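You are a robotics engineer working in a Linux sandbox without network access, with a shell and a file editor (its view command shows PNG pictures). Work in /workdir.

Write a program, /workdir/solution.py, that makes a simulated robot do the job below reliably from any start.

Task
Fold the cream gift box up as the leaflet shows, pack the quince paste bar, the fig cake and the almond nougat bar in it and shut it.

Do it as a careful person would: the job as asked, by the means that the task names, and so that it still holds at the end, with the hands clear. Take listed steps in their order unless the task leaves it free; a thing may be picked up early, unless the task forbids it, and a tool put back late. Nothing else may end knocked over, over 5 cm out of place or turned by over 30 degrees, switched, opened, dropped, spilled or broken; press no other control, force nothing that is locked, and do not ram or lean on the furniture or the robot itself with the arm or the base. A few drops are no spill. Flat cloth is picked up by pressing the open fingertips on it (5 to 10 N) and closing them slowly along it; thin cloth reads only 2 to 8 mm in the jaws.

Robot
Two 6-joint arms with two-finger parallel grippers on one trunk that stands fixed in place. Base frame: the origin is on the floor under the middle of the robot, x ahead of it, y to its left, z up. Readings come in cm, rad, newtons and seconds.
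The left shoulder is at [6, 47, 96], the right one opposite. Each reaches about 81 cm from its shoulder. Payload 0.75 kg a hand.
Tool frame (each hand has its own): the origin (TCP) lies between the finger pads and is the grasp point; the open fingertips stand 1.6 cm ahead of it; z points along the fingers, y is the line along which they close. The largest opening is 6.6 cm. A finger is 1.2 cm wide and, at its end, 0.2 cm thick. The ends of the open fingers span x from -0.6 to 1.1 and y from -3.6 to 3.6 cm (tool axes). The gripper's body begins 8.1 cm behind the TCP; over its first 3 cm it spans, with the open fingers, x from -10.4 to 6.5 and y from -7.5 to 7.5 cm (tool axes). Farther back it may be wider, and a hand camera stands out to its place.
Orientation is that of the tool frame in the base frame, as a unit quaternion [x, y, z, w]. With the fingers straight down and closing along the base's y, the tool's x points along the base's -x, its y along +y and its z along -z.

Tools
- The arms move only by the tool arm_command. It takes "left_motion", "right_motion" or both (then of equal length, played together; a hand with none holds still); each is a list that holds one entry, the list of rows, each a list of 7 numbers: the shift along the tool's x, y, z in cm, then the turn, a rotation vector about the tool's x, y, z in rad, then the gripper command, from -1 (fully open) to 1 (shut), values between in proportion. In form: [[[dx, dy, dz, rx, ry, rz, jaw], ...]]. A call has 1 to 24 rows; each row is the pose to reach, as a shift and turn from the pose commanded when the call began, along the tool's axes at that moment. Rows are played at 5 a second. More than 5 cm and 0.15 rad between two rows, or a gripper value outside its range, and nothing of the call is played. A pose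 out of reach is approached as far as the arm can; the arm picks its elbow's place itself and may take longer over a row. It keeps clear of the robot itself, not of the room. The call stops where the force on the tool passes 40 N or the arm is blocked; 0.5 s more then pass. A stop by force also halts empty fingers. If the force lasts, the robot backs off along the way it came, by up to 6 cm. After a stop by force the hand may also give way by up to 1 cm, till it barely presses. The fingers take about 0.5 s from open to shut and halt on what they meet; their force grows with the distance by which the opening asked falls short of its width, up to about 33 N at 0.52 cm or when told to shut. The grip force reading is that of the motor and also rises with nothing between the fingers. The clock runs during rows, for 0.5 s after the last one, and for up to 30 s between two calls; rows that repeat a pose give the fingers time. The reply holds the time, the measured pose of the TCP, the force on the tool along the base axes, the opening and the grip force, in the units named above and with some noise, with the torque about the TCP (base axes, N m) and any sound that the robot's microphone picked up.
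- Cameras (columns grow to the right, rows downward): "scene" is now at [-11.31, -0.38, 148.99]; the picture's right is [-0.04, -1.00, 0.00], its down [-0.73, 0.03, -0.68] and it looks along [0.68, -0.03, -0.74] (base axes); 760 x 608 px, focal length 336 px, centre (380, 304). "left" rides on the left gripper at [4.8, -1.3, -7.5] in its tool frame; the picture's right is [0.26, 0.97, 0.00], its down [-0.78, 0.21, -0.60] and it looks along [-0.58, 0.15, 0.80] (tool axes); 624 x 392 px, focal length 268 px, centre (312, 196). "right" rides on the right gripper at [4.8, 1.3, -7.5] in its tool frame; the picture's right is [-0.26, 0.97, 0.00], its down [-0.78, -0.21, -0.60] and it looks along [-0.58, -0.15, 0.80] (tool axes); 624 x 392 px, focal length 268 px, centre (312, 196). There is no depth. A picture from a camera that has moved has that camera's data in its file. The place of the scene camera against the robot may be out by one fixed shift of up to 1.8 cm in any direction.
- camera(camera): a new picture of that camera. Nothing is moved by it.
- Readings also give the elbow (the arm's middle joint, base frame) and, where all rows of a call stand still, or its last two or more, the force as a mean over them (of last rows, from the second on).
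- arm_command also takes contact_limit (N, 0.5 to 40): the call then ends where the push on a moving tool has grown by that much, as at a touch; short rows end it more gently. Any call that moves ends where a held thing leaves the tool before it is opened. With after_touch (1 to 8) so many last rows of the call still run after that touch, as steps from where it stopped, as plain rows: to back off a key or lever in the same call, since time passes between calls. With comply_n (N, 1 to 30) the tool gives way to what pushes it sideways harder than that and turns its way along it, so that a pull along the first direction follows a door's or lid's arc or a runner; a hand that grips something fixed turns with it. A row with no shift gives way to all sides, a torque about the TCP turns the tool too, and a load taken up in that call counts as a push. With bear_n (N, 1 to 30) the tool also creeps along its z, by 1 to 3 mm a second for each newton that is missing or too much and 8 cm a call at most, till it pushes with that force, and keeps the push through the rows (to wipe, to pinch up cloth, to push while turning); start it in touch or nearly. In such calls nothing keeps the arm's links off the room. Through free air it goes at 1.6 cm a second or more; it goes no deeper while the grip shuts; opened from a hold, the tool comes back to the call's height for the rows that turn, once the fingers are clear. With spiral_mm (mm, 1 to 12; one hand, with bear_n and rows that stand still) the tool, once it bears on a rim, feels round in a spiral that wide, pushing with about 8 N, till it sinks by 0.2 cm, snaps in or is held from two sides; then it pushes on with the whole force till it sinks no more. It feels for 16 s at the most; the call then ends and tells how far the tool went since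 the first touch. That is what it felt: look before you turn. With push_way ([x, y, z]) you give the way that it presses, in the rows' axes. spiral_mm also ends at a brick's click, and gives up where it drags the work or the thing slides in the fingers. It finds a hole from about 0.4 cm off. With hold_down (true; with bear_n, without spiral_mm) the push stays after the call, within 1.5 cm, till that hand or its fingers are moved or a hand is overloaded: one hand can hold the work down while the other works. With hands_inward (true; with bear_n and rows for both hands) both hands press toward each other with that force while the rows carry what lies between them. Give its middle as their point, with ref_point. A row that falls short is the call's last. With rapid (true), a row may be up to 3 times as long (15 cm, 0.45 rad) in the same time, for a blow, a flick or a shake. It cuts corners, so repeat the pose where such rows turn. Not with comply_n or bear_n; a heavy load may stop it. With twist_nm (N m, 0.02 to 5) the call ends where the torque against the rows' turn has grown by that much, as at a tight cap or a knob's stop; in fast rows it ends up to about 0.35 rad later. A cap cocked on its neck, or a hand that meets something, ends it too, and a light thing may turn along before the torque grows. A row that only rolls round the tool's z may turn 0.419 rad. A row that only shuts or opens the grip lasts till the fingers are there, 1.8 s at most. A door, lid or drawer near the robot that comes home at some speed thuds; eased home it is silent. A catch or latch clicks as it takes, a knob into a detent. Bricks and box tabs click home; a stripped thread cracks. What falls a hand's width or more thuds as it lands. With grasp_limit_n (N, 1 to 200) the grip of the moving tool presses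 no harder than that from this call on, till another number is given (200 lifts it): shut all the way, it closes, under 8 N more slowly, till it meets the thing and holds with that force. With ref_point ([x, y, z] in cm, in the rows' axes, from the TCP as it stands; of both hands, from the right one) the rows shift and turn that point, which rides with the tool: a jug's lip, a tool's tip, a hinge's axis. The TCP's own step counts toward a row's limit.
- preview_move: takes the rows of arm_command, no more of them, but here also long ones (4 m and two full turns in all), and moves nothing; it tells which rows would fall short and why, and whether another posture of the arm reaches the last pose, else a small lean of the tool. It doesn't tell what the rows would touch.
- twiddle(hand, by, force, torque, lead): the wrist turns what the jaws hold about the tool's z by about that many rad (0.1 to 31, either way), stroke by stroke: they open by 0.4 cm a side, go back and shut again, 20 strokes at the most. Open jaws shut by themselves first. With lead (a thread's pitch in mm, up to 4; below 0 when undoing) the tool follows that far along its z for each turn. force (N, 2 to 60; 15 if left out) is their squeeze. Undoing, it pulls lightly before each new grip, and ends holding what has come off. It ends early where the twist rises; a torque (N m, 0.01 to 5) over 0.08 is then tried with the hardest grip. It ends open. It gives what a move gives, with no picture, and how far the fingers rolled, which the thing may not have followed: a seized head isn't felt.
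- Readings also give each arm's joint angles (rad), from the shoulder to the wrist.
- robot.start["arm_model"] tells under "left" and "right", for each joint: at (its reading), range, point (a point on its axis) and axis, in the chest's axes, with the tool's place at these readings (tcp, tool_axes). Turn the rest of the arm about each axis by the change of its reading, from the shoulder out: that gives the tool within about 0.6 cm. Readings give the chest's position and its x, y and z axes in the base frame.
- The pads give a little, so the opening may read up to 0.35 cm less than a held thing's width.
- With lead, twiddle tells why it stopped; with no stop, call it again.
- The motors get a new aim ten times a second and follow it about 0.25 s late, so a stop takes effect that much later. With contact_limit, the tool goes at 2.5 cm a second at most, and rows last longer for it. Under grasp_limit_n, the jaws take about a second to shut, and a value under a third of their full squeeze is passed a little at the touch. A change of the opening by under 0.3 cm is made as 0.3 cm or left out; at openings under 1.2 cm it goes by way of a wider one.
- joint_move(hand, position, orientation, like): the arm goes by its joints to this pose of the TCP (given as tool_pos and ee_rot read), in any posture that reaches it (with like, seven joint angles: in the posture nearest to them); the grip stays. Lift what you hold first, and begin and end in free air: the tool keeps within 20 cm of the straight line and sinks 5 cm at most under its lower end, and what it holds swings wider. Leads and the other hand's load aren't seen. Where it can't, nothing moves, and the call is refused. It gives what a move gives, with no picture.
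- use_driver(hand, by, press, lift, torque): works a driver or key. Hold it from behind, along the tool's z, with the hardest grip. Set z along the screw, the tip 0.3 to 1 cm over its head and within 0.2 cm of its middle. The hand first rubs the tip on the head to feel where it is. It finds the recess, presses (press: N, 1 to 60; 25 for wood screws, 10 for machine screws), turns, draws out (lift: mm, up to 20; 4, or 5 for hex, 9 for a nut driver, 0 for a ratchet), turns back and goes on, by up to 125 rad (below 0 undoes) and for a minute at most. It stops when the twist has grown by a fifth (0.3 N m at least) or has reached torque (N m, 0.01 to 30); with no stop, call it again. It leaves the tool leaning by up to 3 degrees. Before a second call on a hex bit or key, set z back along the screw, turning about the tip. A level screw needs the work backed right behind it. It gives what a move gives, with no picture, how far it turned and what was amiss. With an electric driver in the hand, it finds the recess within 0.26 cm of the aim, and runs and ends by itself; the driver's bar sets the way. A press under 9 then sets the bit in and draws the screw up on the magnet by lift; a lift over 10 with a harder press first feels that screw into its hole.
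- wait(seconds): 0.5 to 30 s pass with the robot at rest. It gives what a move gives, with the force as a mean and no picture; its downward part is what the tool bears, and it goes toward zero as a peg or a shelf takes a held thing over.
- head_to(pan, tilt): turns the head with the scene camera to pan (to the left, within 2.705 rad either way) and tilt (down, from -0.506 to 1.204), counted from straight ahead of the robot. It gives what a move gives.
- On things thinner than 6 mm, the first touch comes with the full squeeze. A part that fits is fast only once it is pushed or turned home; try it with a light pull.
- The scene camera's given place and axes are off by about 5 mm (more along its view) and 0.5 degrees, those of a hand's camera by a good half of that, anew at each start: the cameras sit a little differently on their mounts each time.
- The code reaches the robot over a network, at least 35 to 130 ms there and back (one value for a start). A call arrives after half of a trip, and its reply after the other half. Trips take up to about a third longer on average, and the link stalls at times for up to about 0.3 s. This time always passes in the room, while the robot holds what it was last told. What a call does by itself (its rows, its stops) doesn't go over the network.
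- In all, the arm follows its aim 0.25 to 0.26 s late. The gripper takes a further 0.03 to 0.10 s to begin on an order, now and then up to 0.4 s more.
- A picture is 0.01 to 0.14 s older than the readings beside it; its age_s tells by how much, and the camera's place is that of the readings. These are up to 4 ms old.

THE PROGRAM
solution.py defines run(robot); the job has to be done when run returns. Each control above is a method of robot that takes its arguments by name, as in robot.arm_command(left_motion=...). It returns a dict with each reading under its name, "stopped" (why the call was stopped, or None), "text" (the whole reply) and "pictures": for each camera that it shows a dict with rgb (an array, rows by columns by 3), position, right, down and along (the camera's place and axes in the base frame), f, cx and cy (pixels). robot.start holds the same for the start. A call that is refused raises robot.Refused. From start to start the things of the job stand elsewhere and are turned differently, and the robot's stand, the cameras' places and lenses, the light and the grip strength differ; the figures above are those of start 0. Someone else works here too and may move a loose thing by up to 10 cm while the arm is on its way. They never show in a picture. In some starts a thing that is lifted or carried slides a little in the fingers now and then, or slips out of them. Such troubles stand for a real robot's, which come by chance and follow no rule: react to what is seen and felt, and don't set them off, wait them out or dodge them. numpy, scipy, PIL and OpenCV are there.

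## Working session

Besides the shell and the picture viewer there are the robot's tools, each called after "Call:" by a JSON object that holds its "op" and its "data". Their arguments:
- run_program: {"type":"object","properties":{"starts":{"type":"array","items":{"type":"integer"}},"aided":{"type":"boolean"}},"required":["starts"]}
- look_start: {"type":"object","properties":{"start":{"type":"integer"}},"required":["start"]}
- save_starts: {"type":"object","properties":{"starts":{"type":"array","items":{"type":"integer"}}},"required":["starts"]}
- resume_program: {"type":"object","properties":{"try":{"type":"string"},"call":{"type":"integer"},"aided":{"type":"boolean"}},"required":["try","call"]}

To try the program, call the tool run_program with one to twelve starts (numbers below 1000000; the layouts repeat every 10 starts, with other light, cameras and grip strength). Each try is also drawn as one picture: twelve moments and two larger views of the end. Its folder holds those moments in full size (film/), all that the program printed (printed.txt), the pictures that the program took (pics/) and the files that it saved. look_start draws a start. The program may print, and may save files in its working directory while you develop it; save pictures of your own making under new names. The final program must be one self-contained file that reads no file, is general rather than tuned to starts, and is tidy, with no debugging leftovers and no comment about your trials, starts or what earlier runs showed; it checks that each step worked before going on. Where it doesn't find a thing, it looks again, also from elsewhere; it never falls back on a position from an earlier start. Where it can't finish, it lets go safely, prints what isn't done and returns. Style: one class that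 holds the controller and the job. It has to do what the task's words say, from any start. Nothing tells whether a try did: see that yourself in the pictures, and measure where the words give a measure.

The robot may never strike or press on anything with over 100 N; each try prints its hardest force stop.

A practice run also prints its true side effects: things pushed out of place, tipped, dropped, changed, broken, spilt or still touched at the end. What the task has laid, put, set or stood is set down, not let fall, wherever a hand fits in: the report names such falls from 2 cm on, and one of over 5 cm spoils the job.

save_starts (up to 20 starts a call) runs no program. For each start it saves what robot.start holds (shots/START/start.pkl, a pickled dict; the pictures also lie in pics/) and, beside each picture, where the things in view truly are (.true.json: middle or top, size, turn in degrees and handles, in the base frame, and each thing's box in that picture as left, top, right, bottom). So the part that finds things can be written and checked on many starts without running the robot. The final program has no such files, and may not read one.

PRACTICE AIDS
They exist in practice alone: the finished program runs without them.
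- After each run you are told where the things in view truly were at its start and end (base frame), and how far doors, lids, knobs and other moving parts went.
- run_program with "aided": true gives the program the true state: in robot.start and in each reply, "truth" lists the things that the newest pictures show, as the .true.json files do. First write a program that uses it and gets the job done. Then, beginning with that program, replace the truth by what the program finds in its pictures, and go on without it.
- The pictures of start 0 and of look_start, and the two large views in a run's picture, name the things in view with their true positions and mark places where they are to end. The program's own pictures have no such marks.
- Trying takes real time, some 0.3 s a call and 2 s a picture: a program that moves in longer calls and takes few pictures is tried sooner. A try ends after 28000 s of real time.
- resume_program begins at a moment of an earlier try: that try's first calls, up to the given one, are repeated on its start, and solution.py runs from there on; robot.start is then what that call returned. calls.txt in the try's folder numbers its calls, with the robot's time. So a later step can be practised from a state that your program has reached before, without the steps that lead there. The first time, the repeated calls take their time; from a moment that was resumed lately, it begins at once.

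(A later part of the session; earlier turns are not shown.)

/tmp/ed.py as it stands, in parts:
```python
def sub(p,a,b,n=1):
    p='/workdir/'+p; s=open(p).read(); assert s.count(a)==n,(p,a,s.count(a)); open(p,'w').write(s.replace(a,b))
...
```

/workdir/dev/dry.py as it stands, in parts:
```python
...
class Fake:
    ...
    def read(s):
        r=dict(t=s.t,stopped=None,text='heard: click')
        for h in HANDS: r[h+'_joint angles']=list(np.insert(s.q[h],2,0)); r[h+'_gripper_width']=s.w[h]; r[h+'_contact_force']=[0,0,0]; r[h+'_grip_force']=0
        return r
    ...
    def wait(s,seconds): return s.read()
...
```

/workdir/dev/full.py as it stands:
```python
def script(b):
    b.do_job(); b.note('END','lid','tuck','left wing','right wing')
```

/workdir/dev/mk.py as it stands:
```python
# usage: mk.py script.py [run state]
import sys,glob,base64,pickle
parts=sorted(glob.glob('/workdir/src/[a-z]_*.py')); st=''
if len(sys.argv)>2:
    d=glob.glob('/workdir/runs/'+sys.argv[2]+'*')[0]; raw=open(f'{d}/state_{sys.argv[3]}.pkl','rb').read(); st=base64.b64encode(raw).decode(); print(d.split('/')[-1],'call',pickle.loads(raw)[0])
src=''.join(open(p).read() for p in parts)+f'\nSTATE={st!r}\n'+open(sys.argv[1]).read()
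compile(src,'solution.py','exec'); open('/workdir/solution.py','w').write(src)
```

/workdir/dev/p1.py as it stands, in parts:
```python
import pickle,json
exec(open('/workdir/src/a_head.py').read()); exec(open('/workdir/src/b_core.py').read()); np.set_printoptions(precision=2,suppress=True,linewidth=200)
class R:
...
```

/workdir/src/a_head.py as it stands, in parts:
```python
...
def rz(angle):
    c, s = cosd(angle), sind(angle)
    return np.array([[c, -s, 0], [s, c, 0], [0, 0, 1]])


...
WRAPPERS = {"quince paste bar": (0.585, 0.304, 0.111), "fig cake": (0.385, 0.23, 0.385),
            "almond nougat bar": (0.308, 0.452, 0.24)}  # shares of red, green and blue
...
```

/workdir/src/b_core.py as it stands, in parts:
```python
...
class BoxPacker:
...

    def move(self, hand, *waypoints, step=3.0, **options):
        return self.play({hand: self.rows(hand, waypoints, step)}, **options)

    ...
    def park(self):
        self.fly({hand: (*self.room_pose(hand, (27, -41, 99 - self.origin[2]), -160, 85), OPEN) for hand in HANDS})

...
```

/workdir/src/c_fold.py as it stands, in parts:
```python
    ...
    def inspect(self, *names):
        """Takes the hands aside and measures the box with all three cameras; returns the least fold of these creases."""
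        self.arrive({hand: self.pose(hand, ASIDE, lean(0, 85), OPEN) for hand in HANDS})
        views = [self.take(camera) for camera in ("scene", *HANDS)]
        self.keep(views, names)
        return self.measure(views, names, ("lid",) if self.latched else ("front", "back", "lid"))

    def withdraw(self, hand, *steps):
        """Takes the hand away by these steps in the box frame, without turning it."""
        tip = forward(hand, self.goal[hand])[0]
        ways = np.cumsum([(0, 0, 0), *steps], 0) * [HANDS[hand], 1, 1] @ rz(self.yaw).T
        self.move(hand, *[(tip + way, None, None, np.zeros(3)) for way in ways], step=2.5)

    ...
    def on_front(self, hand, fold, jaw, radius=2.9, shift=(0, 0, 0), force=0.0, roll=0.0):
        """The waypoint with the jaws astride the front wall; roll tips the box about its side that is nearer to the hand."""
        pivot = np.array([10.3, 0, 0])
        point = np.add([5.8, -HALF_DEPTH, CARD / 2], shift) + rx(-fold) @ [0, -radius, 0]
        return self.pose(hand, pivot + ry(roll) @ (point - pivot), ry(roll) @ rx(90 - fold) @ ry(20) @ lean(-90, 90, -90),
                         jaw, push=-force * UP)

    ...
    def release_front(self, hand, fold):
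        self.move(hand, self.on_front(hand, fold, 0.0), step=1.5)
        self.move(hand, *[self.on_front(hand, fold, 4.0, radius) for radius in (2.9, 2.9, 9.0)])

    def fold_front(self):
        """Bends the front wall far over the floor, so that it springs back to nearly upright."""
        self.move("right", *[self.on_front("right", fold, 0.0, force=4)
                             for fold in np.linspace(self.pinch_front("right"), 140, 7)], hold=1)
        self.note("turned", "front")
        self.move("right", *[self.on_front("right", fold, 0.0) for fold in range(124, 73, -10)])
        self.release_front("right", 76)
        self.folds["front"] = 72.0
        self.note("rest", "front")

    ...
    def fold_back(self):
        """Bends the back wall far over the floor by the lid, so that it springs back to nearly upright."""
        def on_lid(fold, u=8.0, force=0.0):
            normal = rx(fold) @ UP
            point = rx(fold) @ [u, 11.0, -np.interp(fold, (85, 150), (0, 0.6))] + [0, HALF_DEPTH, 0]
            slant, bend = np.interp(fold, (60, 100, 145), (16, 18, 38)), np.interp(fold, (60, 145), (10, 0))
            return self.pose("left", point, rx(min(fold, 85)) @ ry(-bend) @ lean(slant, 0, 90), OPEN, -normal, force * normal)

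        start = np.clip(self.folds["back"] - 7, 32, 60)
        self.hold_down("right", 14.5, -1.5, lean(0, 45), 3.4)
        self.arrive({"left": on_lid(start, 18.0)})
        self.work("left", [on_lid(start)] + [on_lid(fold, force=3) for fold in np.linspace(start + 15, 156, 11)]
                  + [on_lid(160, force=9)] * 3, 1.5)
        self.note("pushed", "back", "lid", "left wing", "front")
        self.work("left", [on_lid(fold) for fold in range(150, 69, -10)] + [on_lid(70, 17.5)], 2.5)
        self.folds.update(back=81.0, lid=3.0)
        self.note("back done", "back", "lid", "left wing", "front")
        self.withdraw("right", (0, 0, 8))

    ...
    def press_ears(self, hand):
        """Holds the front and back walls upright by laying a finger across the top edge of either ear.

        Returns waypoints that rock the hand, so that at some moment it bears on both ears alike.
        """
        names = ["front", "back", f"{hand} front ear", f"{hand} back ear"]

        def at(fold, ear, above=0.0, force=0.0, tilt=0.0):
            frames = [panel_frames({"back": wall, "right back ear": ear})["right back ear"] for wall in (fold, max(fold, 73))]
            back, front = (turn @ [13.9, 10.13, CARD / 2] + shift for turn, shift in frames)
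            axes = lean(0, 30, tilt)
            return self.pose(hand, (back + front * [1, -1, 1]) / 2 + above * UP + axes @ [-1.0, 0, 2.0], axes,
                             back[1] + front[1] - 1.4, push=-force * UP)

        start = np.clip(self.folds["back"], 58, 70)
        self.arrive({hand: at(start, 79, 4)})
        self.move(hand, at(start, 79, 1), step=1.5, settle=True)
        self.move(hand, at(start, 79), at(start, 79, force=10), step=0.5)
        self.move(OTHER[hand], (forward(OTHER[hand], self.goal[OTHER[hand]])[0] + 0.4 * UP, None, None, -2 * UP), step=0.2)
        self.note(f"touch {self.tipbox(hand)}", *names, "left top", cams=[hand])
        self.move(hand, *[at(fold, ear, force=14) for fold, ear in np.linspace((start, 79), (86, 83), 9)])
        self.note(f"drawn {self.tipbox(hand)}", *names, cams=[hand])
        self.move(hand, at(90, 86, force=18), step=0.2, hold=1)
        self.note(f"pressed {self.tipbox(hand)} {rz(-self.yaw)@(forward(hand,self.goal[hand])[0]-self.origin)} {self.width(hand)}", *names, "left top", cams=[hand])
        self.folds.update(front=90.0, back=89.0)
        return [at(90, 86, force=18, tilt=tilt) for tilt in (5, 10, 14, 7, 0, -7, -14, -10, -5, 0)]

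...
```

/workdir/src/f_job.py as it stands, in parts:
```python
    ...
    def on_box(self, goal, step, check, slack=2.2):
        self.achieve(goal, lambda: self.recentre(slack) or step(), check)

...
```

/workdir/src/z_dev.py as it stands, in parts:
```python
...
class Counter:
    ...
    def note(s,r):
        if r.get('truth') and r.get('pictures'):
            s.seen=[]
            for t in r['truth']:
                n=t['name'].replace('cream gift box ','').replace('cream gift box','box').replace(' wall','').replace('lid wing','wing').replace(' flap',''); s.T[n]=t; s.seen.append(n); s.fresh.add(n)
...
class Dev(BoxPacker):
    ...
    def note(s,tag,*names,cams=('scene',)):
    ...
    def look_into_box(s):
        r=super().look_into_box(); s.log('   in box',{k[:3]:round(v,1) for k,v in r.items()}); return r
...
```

View /workdir/start0/pics/000_scene.png

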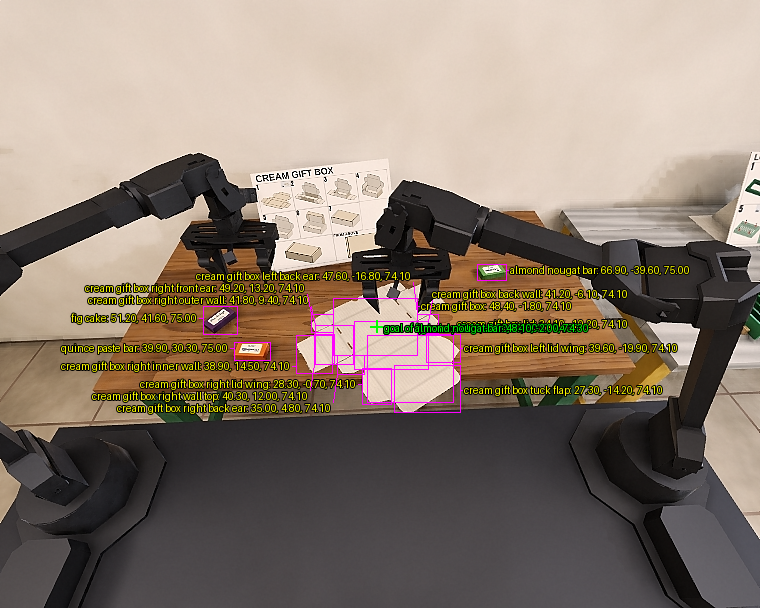

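```bash
cd /workdir && ls v pics | head -80; cat dev/logs.sh; sh dev/logs.sh 076 'PRINT|FAILED|Failure|MOVED|END|MARK.*failed|TEXT' | head -80; cat runs/080*/log.txt
```

```text
pics:

v:
a.png
b.png
b1.png
c.png
m0.png
m1.png
# usage: logs.sh [prefix] [grep pattern]
p=${1:-$(ls /workdir/runs | tail -1 | cut -c1-3)}; [ "$p" = "-" ] && p=$(ls /workdir/runs | tail -1 | cut -c1-3)
for d in /workdir/runs/${p}_*; do echo "== $(basename $d)"; grep -E "${2:-.}" $d/log.txt | cut -c1-260; done
== 076_start10
   #361 TEXT ['heard: click, click']
   #449 TEXT ['heard: click, click']
#626 957s    END lid:? tuck:? Lwing:103 Rwing:100 box [37.5, 1.2, 74.1] -86.0 F [2 6 1] [-1  6  2]
== 076_start13
   #23 TEXT ['stopped in row 12 (left hand): the held thing left the tool; the commanded pose is now the measured one']
   #320 TEXT ['stopped in row 8 (left hand): the force on the tool passed its limit at 40 N (the readings are from after the stop); the commanded pose is now the measured one']
   #338 TEXT ['heard: click, click']
   #414 TEXT ['heard: click, click']
#463 658s PRINT packing: the fig cake cannot be found
#483 675s MARK packing_failed
#501 688s PRINT packing: the fig cake cannot be found
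#521 705s MARK packing_failed+
#675 928s    END lid:? tuck:? Lwing:103 Rwing:101 box [36.6, 1.7, 74.1] -84.0 F [2 4 0] [-1  5  1]
== 076_start16
   #335 TEXT ['heard: click, click']
   #423 TEXT ['heard: click, click']
#616 866s    END lid:? tuck:? Lwing:103 Rwing:101 box [36.3, 1.1, 74.1] -87.0 F [1 6 1] [-1  5  1]
== 076_start17
   #323 TEXT ['heard: click, click']
   #399 TEXT ['heard: click, click']
#478 704s PRINT laying the quince paste bar aside: the quince paste bar is out of reach
#492 719s PRINT laying the quince paste bar aside: the quince paste bar is out of reach
#506 734s PRINT laying the quince paste bar aside: the quince paste bar is out of reach
#520 748s PRINT laying the quince paste bar aside: the quince paste bar is out of reach
#534 763s PRINT laying the quince paste bar aside: the quince paste bar is out of reach
#548 778s PRINT laying the quince paste bar aside: the quince paste bar is out of reach
#562 792s PRINT laying the quince paste bar aside: the quince paste bar is out of reach
#576 807s PRINT laying the quince paste bar aside: the quince paste bar is out of reach
#590 822s PRINT laying the quince paste bar aside: the quince paste bar is out of reach
#604 836s PRINT laying the quince paste bar aside: the quince paste bar is out of reach
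#618 851s PRINT laying the quince paste bar aside: the quince paste bar is out of reach
#632 865s PRINT laying the quince paste bar aside: the quince paste bar is out of reach
#634 872s PRINT packing: the packets could not be laid out of the way
#653 888s FAILED ine 1576, in on_box
    raise Failure(" and ".join(f"the {name}" for name in WRAPPERS if name not in found) + " cannot be found")
<run_path>.Failure: the quince paste bar cannot be found
== 076_start18
   #325 TEXT ['stopped in row 2 (left hand): the held thing left the tool; the commanded pose is now the measured one']
   #332 TEXT ['heard: click, click']
   #422 TEXT ['heard: click, click']
#599 928s    END lid:? tuck:? Lwing:103 Rwing:102 box [36.4, 1.1, 74.1] -85.0 F [2 5 0] [-1  5  1]
== 076_start19
#360 522s MARK latching_left_side_failed
   #395 TEXT ['stopped in row 2 (left hand): the force on the tool passed its limit at 40 N (the readings are from after the stop); the commanded pose is now the measured one']
   #396 TEXT ['stopped in row 4 (left hand): the force on the tool passed its limit at 47 N (the readings are from after the stop); the commanded pose is now the measured one']
#431 622s MARK latching_left_side_failed+
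#468 675s PRINT latching the left side: the left side has not rolled over its ears
#475 684s MARK latching_left_side_failed++
   #516 TEXT ['stopped in row 13 (left hand): the force on the tool passed its limit at 40 N (the readings are from after the stop); the commanded pose is now the measured one']
   #520 TEXT ['stopped in row 11 (left hand): the force on the tool passed its limit at 40 N (the readings are from after the stop); the commanded pose is now the measured one']
   #522 TEXT ['stopped in row 14 (left hand): the force on the tool passed its limit at 41 N (the readings are from after the stop); the commanded pose is now the measured one']
   #523 TEXT ['stopped in row 3 (left hand): the force on the tool passed its limit at 48 N (the readings are from after the stop); the commanded pose is now the measured one']
#560 800s MARK latching_left_side_failed+++
#560 800s FAILED  File "solution.py", line 1588, in fold_up
    raise Failure(f"{goal} did not work")
<run_path>.Failure: latching the left side did not work
#503 785s    INSPECT at [36.7  0.1] err [0.43 0.21] 0.6 front:88/90 back:88/? lid:3/0
#511 800s    pinched 0.17 lid:3 tuck:0 box [36.3, -0.1, 74.1] -91.0 F [-4 -4  2] [-1  1 -2]
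#513 802s    held lid:1 tuck:-1 Lwing:17 box [36.2, -0.1, 74.1] -91.0 F [-1 -5 12] [-1  1 -2]
#521 817s    lid held 0.20 lid:0 tuck:-1 box [36.2, -0.1, 74.1] -91.0 F [ 0 -1 11] [ 2 -2 13]
#524 825s    125 lid:3 tuck:122 box [36.3, -0.1, 74.2] -91.0 tilt 1 F [-4 -8 11] [ 0  0 13]
#528 834s    rest lid:1 tuck:45 box [36.2, -0.1, 74.1] -90.0 F [1 2 2] [-2  6 -5]
#540 849s    122 lid:1 Rwing:142 box [35.9, 0.1, 74.1] -93.0 F [-2  1  3] [ 3 -3  2]
#542 852s    nipped 1.20 0.1 [ 6.23  4.97 12.39] lid:0 Rwing:164 tuck:46 box [36.0, 0.1, 74.2] -92.0 F [1 2 4] [ 4 -5  2]
#544 855s    out Rwing:89 box [36.0, 0.1, 74.1] -92.0 F [1 1 3] [-3  7 -5]
#548 861s    confirm bare 0.07
#551 865s    pinched 0.20 lid:0 tuck:46 box [36.1, 0.1, 74.2] -92.0 F [0 1 5] [ 6 -4  3]
#553 867s    held lid:0 tuck:46 Lwing:-2 box [36.1, 0.2, 74.1] -92.0 F [1 2 3] [ 7 -6 12]
#568 891s    122 lid:-2 Lwing:138 box [35.8, 0.1, 74.1] -89.0 F [-5 -6  3] [ 2  0 12]
#570 894s    nipped 1.15 1.4 [-6.24  5.04 12.4 ] lid:-2 Lwing:168 tuck:49 box [35.8, 0.1, 74.2] -89.0 F [-4 -5  3] [ 0  0 11]
#570 894s MARK wings
#572 897s    half lid:49 tuck:47 Lwing:169 Rwing:89 box [36.5, 0.4, 74.1] -88.0 F [1 1 1] [ 1 -1  8]
#574 900s    right out [-6.36  0.22  9.92] lid:45 tuck:55 box [36.5, 0.4, 74.1] -88.0 F [0 2 1] [-3  1 -1]
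#580 913s    touch lid:46 tuck:55 box [36.5, 0.4, 74.1] -88.0 F [1 2 1] [-1  0  2]
   #581 TEXT ['stopped in row 14 (left hand): the held thing left the tool; the commanded pose is now the measured one']
#582 917s    bent [-6.49  0.05  9.52] lid:53 tuck:87 Lwing:171 box [37.3, 0.7, 74.1] -85.0 F [0 0 1] [ 4 -2  2]
#584 920s    61 lid:70 tuck:80 box [38.7, 1.2, 74.1] -80.0 F [ 0  8 13] [ 2 -4  6]
#586 923s    70 lid:72 tuck:87 Lwing:171 box [39.2, 1.0, 74.1] -78.0 F [-10  -3  26] [ 0 -4  4]
#588 927s    on top lid:71 tuck:63 box [39.2, 0.9, 74.1] -78.0 F [-11  -6  21] [-1  0  3]
#590 930s    left out lid:65 tuck:63 Lwing:102 box [39.2, 2.1, 74.1] -79.0 F [ 2  3 -5] [0 0 3]
#592 933s    90 lid:80 tuck:64 box [39.2, 2.2, 74.1] -79.0 F [ 1  3 -4] [-1  0  5]
#594 935s    home lid:82 tuck:66 box [39.2, 2.2, 74.1] -79.0 F [ 2  1 -5] [-1  0  3]
#596 938s    free lid:48 tuck:63 Lwing:102 Rwing:89 box [39.8, 2.5, 74.1] -80.0 F [ 1  2 -4] [ 0  0 -4]
#602 946s    INSPECT at [40.2  2.8] err [0.45 0.3 ] 0.1 front:88/90 back:88/? Lwing:93/102 lid:51/48 tuck:59/63
#602 946s MARK shutting
```

```bash
cd /workdir && cp -r src /tmp/src_080 && cat /tmp/ed.py && cp /tmp/src_076/e_shut.py src/e_shut.py && cat dev/dry.py && grep -E "turned|rest|pushed|back done|INSPECT" runs/076_start19/log.txt | head -30
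```

```text
def sub(p,a,b,n=1):
    p='/workdir/'+p; s=open(p).read(); assert s.count(a)==n,(p,a,s.count(a)); open(p,'w').write(s.replace(a,b))
def between(p,a,b,new):
    p='/workdir/'+p; s=open(p).read(); i=s.index(a); j=s.index(b,i) if b else len(s); open(p,'w').write(s[:i]+new+s[j:])
# dry run: perfect kinematic robot, no vision
import sys,json,os,pickle
os.makedirs('/tmp/dry',exist_ok=True); src=open('/workdir/solution.py').read(); os.chdir('/tmp/dry'); exec(src)
class Fake:
    class Refused(Exception): pass
    def __init__(s,st):
        s.q={h:st['aim'][h]+JOINT_SAG for h in HANDS}; s.cmd={h:forward(h,st['aim'][h]) for h in HANDS}; s.w=dict(st['jaw']); s.t=0; s.start=s.read()
        s.pics=pickle.load(open('/workdir/shots/7/start.pkl','rb'))['pictures']
    def read(s):
        r=dict(t=s.t,stopped=None,text='heard: click')
        for h in HANDS: r[h+'_joint angles']=list(np.insert(s.q[h],2,0)); r[h+'_gripper_width']=s.w[h]; r[h+'_contact_force']=[0,0,0]; r[h+'_grip_force']=0
        return r
    def arm_command(s,left_motion=None,right_motion=None,**kw):
        for h,m in (('left',left_motion),('right',right_motion)):
            if not m: continue
            rows=np.array([[0]*7]+m[0],float); n=len(m[0])
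            d=np.linalg.norm(np.diff(rows[:,:3],axis=0),axis=1).max(); a=max((Rotation.from_rotvec(x[3:6]).inv()*Rotation.from_rotvec(y[3:6])).magnitude() for x,y in zip(rows,rows[1:]))
            if d>5 or a>0.15: print('ROW TOO LONG',h,round(d,1),round(a,3),[f.name+str(f.lineno) for f in traceback.extract_stack()[-6:-2]])
            t,A=s.cmd[h]; B=A@from_rotvec(rows[-1,3:6]); s.cmd[h]=(t-A@TIP+A@rows[-1,:3]+B@TIP,B); s.w[h]=(1-rows[-1,6])*3.3; s.q[h]=BOX[0].goal[h]-BOX[0].offset[h]
        s.t+=n*0.2+0.6; return s.read()
    def preview_move(s,**k): return {'text':'ok'}
    def wait(s,seconds): return s.read()
    def camera(s,camera): return {'pictures':s.pics}
n,st=pickle.loads(base64.b64decode(STATE)); b=Dev(Counter(Fake(st),n)); b.__dict__.update(st); b.__dict__.setdefault('table',np.float32([[[22,-48]],[[22,48]],[[88,48]],[[88,-48]]])); BOX=[b]; b.dry=True
if os.environ.get('FAR'): b.far=float(os.environ['FAR']); b.origin,b.yaw=b.work_place(); b.origin=b.origin+eval(os.environ.get('OFF','[0,0]'))+[0] if 0 else b.origin+np.r_[eval(os.environ.get('OFF','[0,0]')),0]
b.confirm=lambda *a,**k:999; b.check_pinch=lambda *a:0; w0=b.width; b.width=lambda h:max(w0(h),0.9); b.robot.r.read0=0; b.inspect=lambda *a:b.arrive({h:b.pose(h,ASIDE,lean(0,85),OPEN) for h in HANDS}) or 90; b.track=lambda *a,**k:999; b.take=lambda c:{'camera':c}; b.locate=lambda *a,**k:999; b.robot.T['box']=dict(centre=0,yaw=0,tilt=0)
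PK={'quince paste bar':np.array([36.7,33.9,75.]),'fig cake':np.array([46.9,31.6,27.]),'almond nougat bar':np.array([30,-37.5,9.])}
if os.environ.get('PARKED'): PK={'quince paste bar':np.array([36.,46,0.]),'fig cake':np.array([48,46,0.]),'almond nougat bar':np.array([30,-46,0.])}
if os.environ.get('PARKED')=='2': PK={'quince paste bar':np.array([30.,46,50.]),'fig cake':np.array([54,46,50.]),'almond nougat bar':np.array([42,-46,-50.])}
b.see_packet=lambda name,*a:PK[name]; carry0=b.carry; width0=b.width
def carry(hand,name,place,way):
    b.width=lambda h:4.1; r=carry0(hand,name,place,way); b.width=width0; PK[name]=np.r_[way[-1][0][:2],np.degrees(np.arctan2(way[-1][1][1,0],way[-1][1][0,0]))]; return r
b.carry=carry
exec(open('/workdir/dev/hand.py').read()); FR=[]; play0=b.play; SHOW=eval(sys.argv[1]) if len(sys.argv)>1 else []
def play(paths,**k):
    n=max(map(len,paths.values())); worst={}; st=[f for f in traceback.extract_stack() if f.name not in('play','move','move_both','fly','work','<module>','script')]
    for i in sorted(set(list(range(1,n,2))+[n-1])):
        hands={h:(*forward(h,paths[h][min(i,len(paths[h])-1)][0]),paths[h][min(i,len(paths[h])-1)][1]) if h in paths else (*forward(h,b.goal[h]),b.jaw[h]) for h in HANDS}
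        for key,v in tight(clearances(hands,b.origin,b.yaw,b.folds,b.far)).items():
            if key[0][2]=='f' and key[1][:2]!='R.' and (key[0][0]=='L' and 'left' not in paths or key[0][0]=='R' and 'right' not in paths or key[1] in('table','floor') and v>-0.15 or len(paths)==2 and np.linalg.norm(paths['left' if key[0][0]=='L' else 'right'][0][2])>12): continue
            if v<worst.get(key,(9,))[0]: worst[key]=(v,i)
    for h,pa in paths.items():
        Q=np.array([r[0] for r in pa])
        if np.ptp(Q,axis=0).max()>1e-6 and (Q[:,4].min()<0.27 or abs(Q[:,[3,5]]).max()>2.85 or Q[:,1].max()>1.1): worst[('JOINT',h)]=(f'pitch{Q[:,4].min():.2f},tw{abs(Q[:,3]).max():.2f},roll{abs(Q[:,5]).max():.2f},sh{Q[:,1].max():.2f}',0)
    if os.environ.get('ONLY'): worst={k:v for k,v in worst.items() if __import__('re').search(os.environ['ONLY'],k[0]+'|'+k[1])}
    r=play0(paths,**k)
    if b.robot.n in SHOW: FR.append(draw(hands,b.origin,b.yaw,b.folds,str(b.robot.n)))
    if worst: print('#%d'%b.robot.n,'/'.join(f.name for f in st[-2:]),n,' '.join(f'{a}|{c}:{v}@{i}' for (a,c),(v,i) in list(worst.items())[:6]))
    return r
if os.environ.get('CHECK','1')=='1': b.play=play
try: script(b)
finally:
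    if FR: cv2.imwrite('/workdir/v/b.png',np.vstack(FR))
print('dry ok, calls',b.robot.n-n,'time',round(b.reading['t']))
#116 172s    pushed front:82 Rfe:12 box [36.3, 2.1, 74.1] -76.0 F [-2  6 16] [  7 -15   0]
#125 186s    INSPECT at [36.2  2.2] err [-0.1  0.1] 0.5 front:41/40
#133 198s    turned front:138 box [36.7, -0.4, 74.1] -89.0 F [-2 -2  0] [ 6 -7 10]
#137 204s    rest front:71 box [36.9, -0.7, 74.2] -90.0 F [-2 -1  0] [-3  1 -4]
#141 206s    INSPECT at [36.8 -0.6] err [-0.08  0.12] 0.4 front:73/71 Rfe:12/4
#164 238s    pushed back:84 lid:7 Lwing:24 box [36.7, -0.9, 74.1] -89.0 F [ 3 10 -7] [ 4 -3 17]
#173 252s    INSPECT at [36.6 -0.8] err [-0.09  0.09] 0.4 front:73/? Rfe:12/4 back:36/?
#185 275s    pushed back:~142 lid:16 Lwing:19 front:70 box [35.7, -0.6, 74.1] -85.0 F [-4  1 19] [ 1 -2 19]
#189 278s    back done back:~74 lid:? Lwing:19 front:~74 box [35.6, -0.6, 74.2] -85.0 F [ 2  5 -5] [ 0 -1 19]
#196 286s    INSPECT at [35.5 -0.5] err [-0.15  0.08] 0.4 front:73/? Rfe:12/4 back:73/?
#208 298s    INSPECT at [37.4  0.3] err [-0.12  0.13] 0.2 front:73/? Rfe:12/4 back:70/?
#220 320s    pushed back:65 Lbe:156 box [37.5, 0.3, 74.1] -90.0 F [-4 -5  3] [ 2 -4 20]
#225 330s    pushed front:67 Lfe:154 box [37.5, 0.3, 74.1] -90.0 F [0 1 2] [ 3 -3 20]
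#233 340s    INSPECT at [37.4  0.4] err [-0.13  0.14] 0.4 front:70/? Rfe:12/4 back:62/? Lbe:83/79 Lfe:81/78
#245 364s    pushed back:64 Rbe:155 box [37.5, 0.3, 74.2] -90.0 F [-4 -5 23] [ 5 -7  5]
#250 374s    pushed front:67 Rfe:152 box [37.5, 0.3, 74.1] -90.0 F [-4 -5 23] [0 2 3]
#258 383s    INSPECT at [37.4  0.4] err [-0.13  0.08] 0.2 front:69/? Rfe:75/77 back:62/? Rbe:80/78
#284 422s    INSPECT at [37.4  0.1] err [-0.12  0.06] 0.9 front:73/? back:61/? Louter:43/41
#321 468s    turned [-10.66  -1.73   4.33] Louter:88 Ltop:62 Linner:80 front:~76 back:~88 box [37.7, -0.4, 74.1] -90.0 F [-1  0  5] [ 4 -5 13]
#360 522s    INSPECT at [37.8  0.9] err [-0.14  0.19] 0.8 front:81/? Rfe:75/59 back:90/? Louter:89/89 Ltop:15/64 Linner:120/67
#392 567s    turned [-10.04  -1.49   5.54] Louter:82 Ltop:29 Linner:82 front:~73 back:~86 box [37.4, -0.5, 74.1] -89.0 F [-2 -1 14] [ 5 -7 12]
#431 622s    INSPECT at [37.4  0.9] err [-0.16  0.09] 0.8 front:72/? Rfe:75/59 back:70/? Lbe:89/79 Lfe:89/78 Rbe:80/61 Louter:52/52 Ltop:15/38 Linner:90/69
#463 668s    turned [-9.87 -1.45  5.32] Louter:88 Ltop:24 Linner:88 front:~72 back:~72 box [37.4, -0.3, 74.1] -89.0 F [-1  0 11] [ 3 -2 13]
#475 684s    INSPECT at [34.8 -0.8] err [-0.15  0.01] 0.7 front:73/? Rfe:75/59 back:67/? Lbe:89/79 Rbe:80/55 Louter:52/54 Ltop:15/28 Linner:84/70
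#487 700s    INSPECT at [37.6  0. ] err [-0.11  0.02] -0.1 front:72/? Rfe:75/59 back:67/? Lbe:89/79 Lfe:89/78 Rbe:80/55 Ltop:15/28 Linner:84/70
#519 742s    turned [-9.38 -1.55  5.48] Louter:86 Ltop:20 Linner:86 front:~79 back:~67 box [37.2, -0.4, 74.1] -90.0 F [ 0  0 15] [ 0 -1  1]
#560 800s    INSPECT at [37.8  4.7] err [-0.22  0.12] 0.4 front:73/? Rfe:75/59 back:69/? Lbe:89/79 Lfe:89/78 Rbe:80/55 Louter:47/48 Ltop:15/27 Linner:81/69
```

```bash
cd /workdir && cat > /tmp/e1.py <<'EOF'
exec(open('/tmp/ed.py').read())
sub('src/b_core.py','''    def move(self, hand, *waypoints''','''    def let_crease_set(self):
        """Keeps still for a while: a crease that is held bent springs back less."""
        self.reading = self.robot.wait(seconds=20)

    def move(self, hand, *waypoints''')
sub('src/c_fold.py','''        self.note("turned", "front")
        self.move("right", *[self.on_front("right", fold, 0.0) for fold in range(124, 73, -10)])
        self.release_front("right", 76)
        self.folds["front"] = 72.0''','''        self.note("turned", "front")
        self.let_crease_set()
        self.move("right", *[self.on_front("right", fold, 0.0) for fold in range(124, 83, -10)])
        self.release_front("right", 84)
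        self.folds["front"] = 82.0''')
sub('src/c_fold.py','''        self.note("pushed", "back", "lid", "left wing", "front")
''','''        self.note("pushed", "back", "lid", "left wing", "front")
        self.let_crease_set()
''')
sub('src/c_fold.py','start = np.clip(self.folds["back"], 58, 70)','start = np.clip(self.folds["back"], 58, 82)')
sub('src/c_fold.py','for wall in (fold, max(fold, 73))]','for wall in (fold, max(fold, 80))]')
sub('src/e_shut.py','''        self.withdraw("left", (4, 0, 8))
''','''        self.withdraw("left", (4, 0, 8))

    def is_shut(self):
        self.inspect("lid", "tuck")
        return self.folds["lid"] > 83 and self.folds["tuck"] > 76
''')
sub('dev/dry.py','''def carry(hand,name,place,way):
    b.width=lambda h:4.1; r=carry0(hand,name,place,way); b.width=width0;''','''b.in_place=lambda:True; IN={}; b.look_into_box=lambda:(b.park(),dict(IN))[1]
def carry(hand,name,place,way,*a):
    if a: IN[name]=(rz(-b.yaw)@(a[0][-1][0]-b.origin))[0]
    b.width=lambda h:4.1; r=carry0(hand,name,place,way,*a); b.width=width0;''')
EOF
python3 /tmp/e1.py && cat > dev/rest.py <<'EOF'
def script(b):
    b.on_box("packing", b.pack, lambda: len(b.look_into_box()) == len(WRAPPERS))
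    b.folds['tuck']=0.0; b.inspect('lid')
    b.on_box("shutting", b.shut, lambda: b.is_shut() or 1)
EOF
python3 dev/mk.py dev/rest.py 076_start17 latching_right_side && FAR=62.5 PARKED=2 ONLY='JOINT|d405|rail|cam|platform|body' sh dev/d.sh; tail -20 /tmp/dry/log.txt
```

```text
076_start17 call 411
dry ok, calls 192 time 247
#571 218s    bent lid:? tuck:? box 0 0 F [0 0 0] [0 0 0]
   #572 TEXT ['heard: click']
#575 221s    61 lid:? tuck:? box 0 0 F [0 0 0] [0 0 0]
   #576 TEXT ['heard: click']
#579 223s    70 lid:? tuck:? box 0 0 F [0 0 0] [0 0 0]
   #580 TEXT ['heard: click']
#583 227s    on top lid:? tuck:? box 0 0 F [0 0 0] [0 0 0]
   #584 TEXT ['heard: click']
#587 230s    left out lid:? tuck:? Lwing:? box 0 0 F [0 0 0] [0 0 0]
   #588 TEXT ['heard: click']
#591 233s    90 lid:? tuck:? box 0 0 F [0 0 0] [0 0 0]
   #592 TEXT ['heard: click']
#595 234s    home lid:? tuck:? box 0 0 F [0 0 0] [0 0 0]
   #596 TEXT ['heard: click']
#599 237s    free lid:? tuck:? Lwing:? Rwing:? box 0 0 F [0 0 0] [0 0 0]
   #600 TEXT ['heard: click']
   #601 TEXT ['heard: click']
   #602 TEXT ['heard: click']
   #603 TEXT ['heard: click']
#603 247s MARK shutting
```

```bash
cd /workdir && python3 dev/mk.py dev/full.py
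```

```text
(no output)
```

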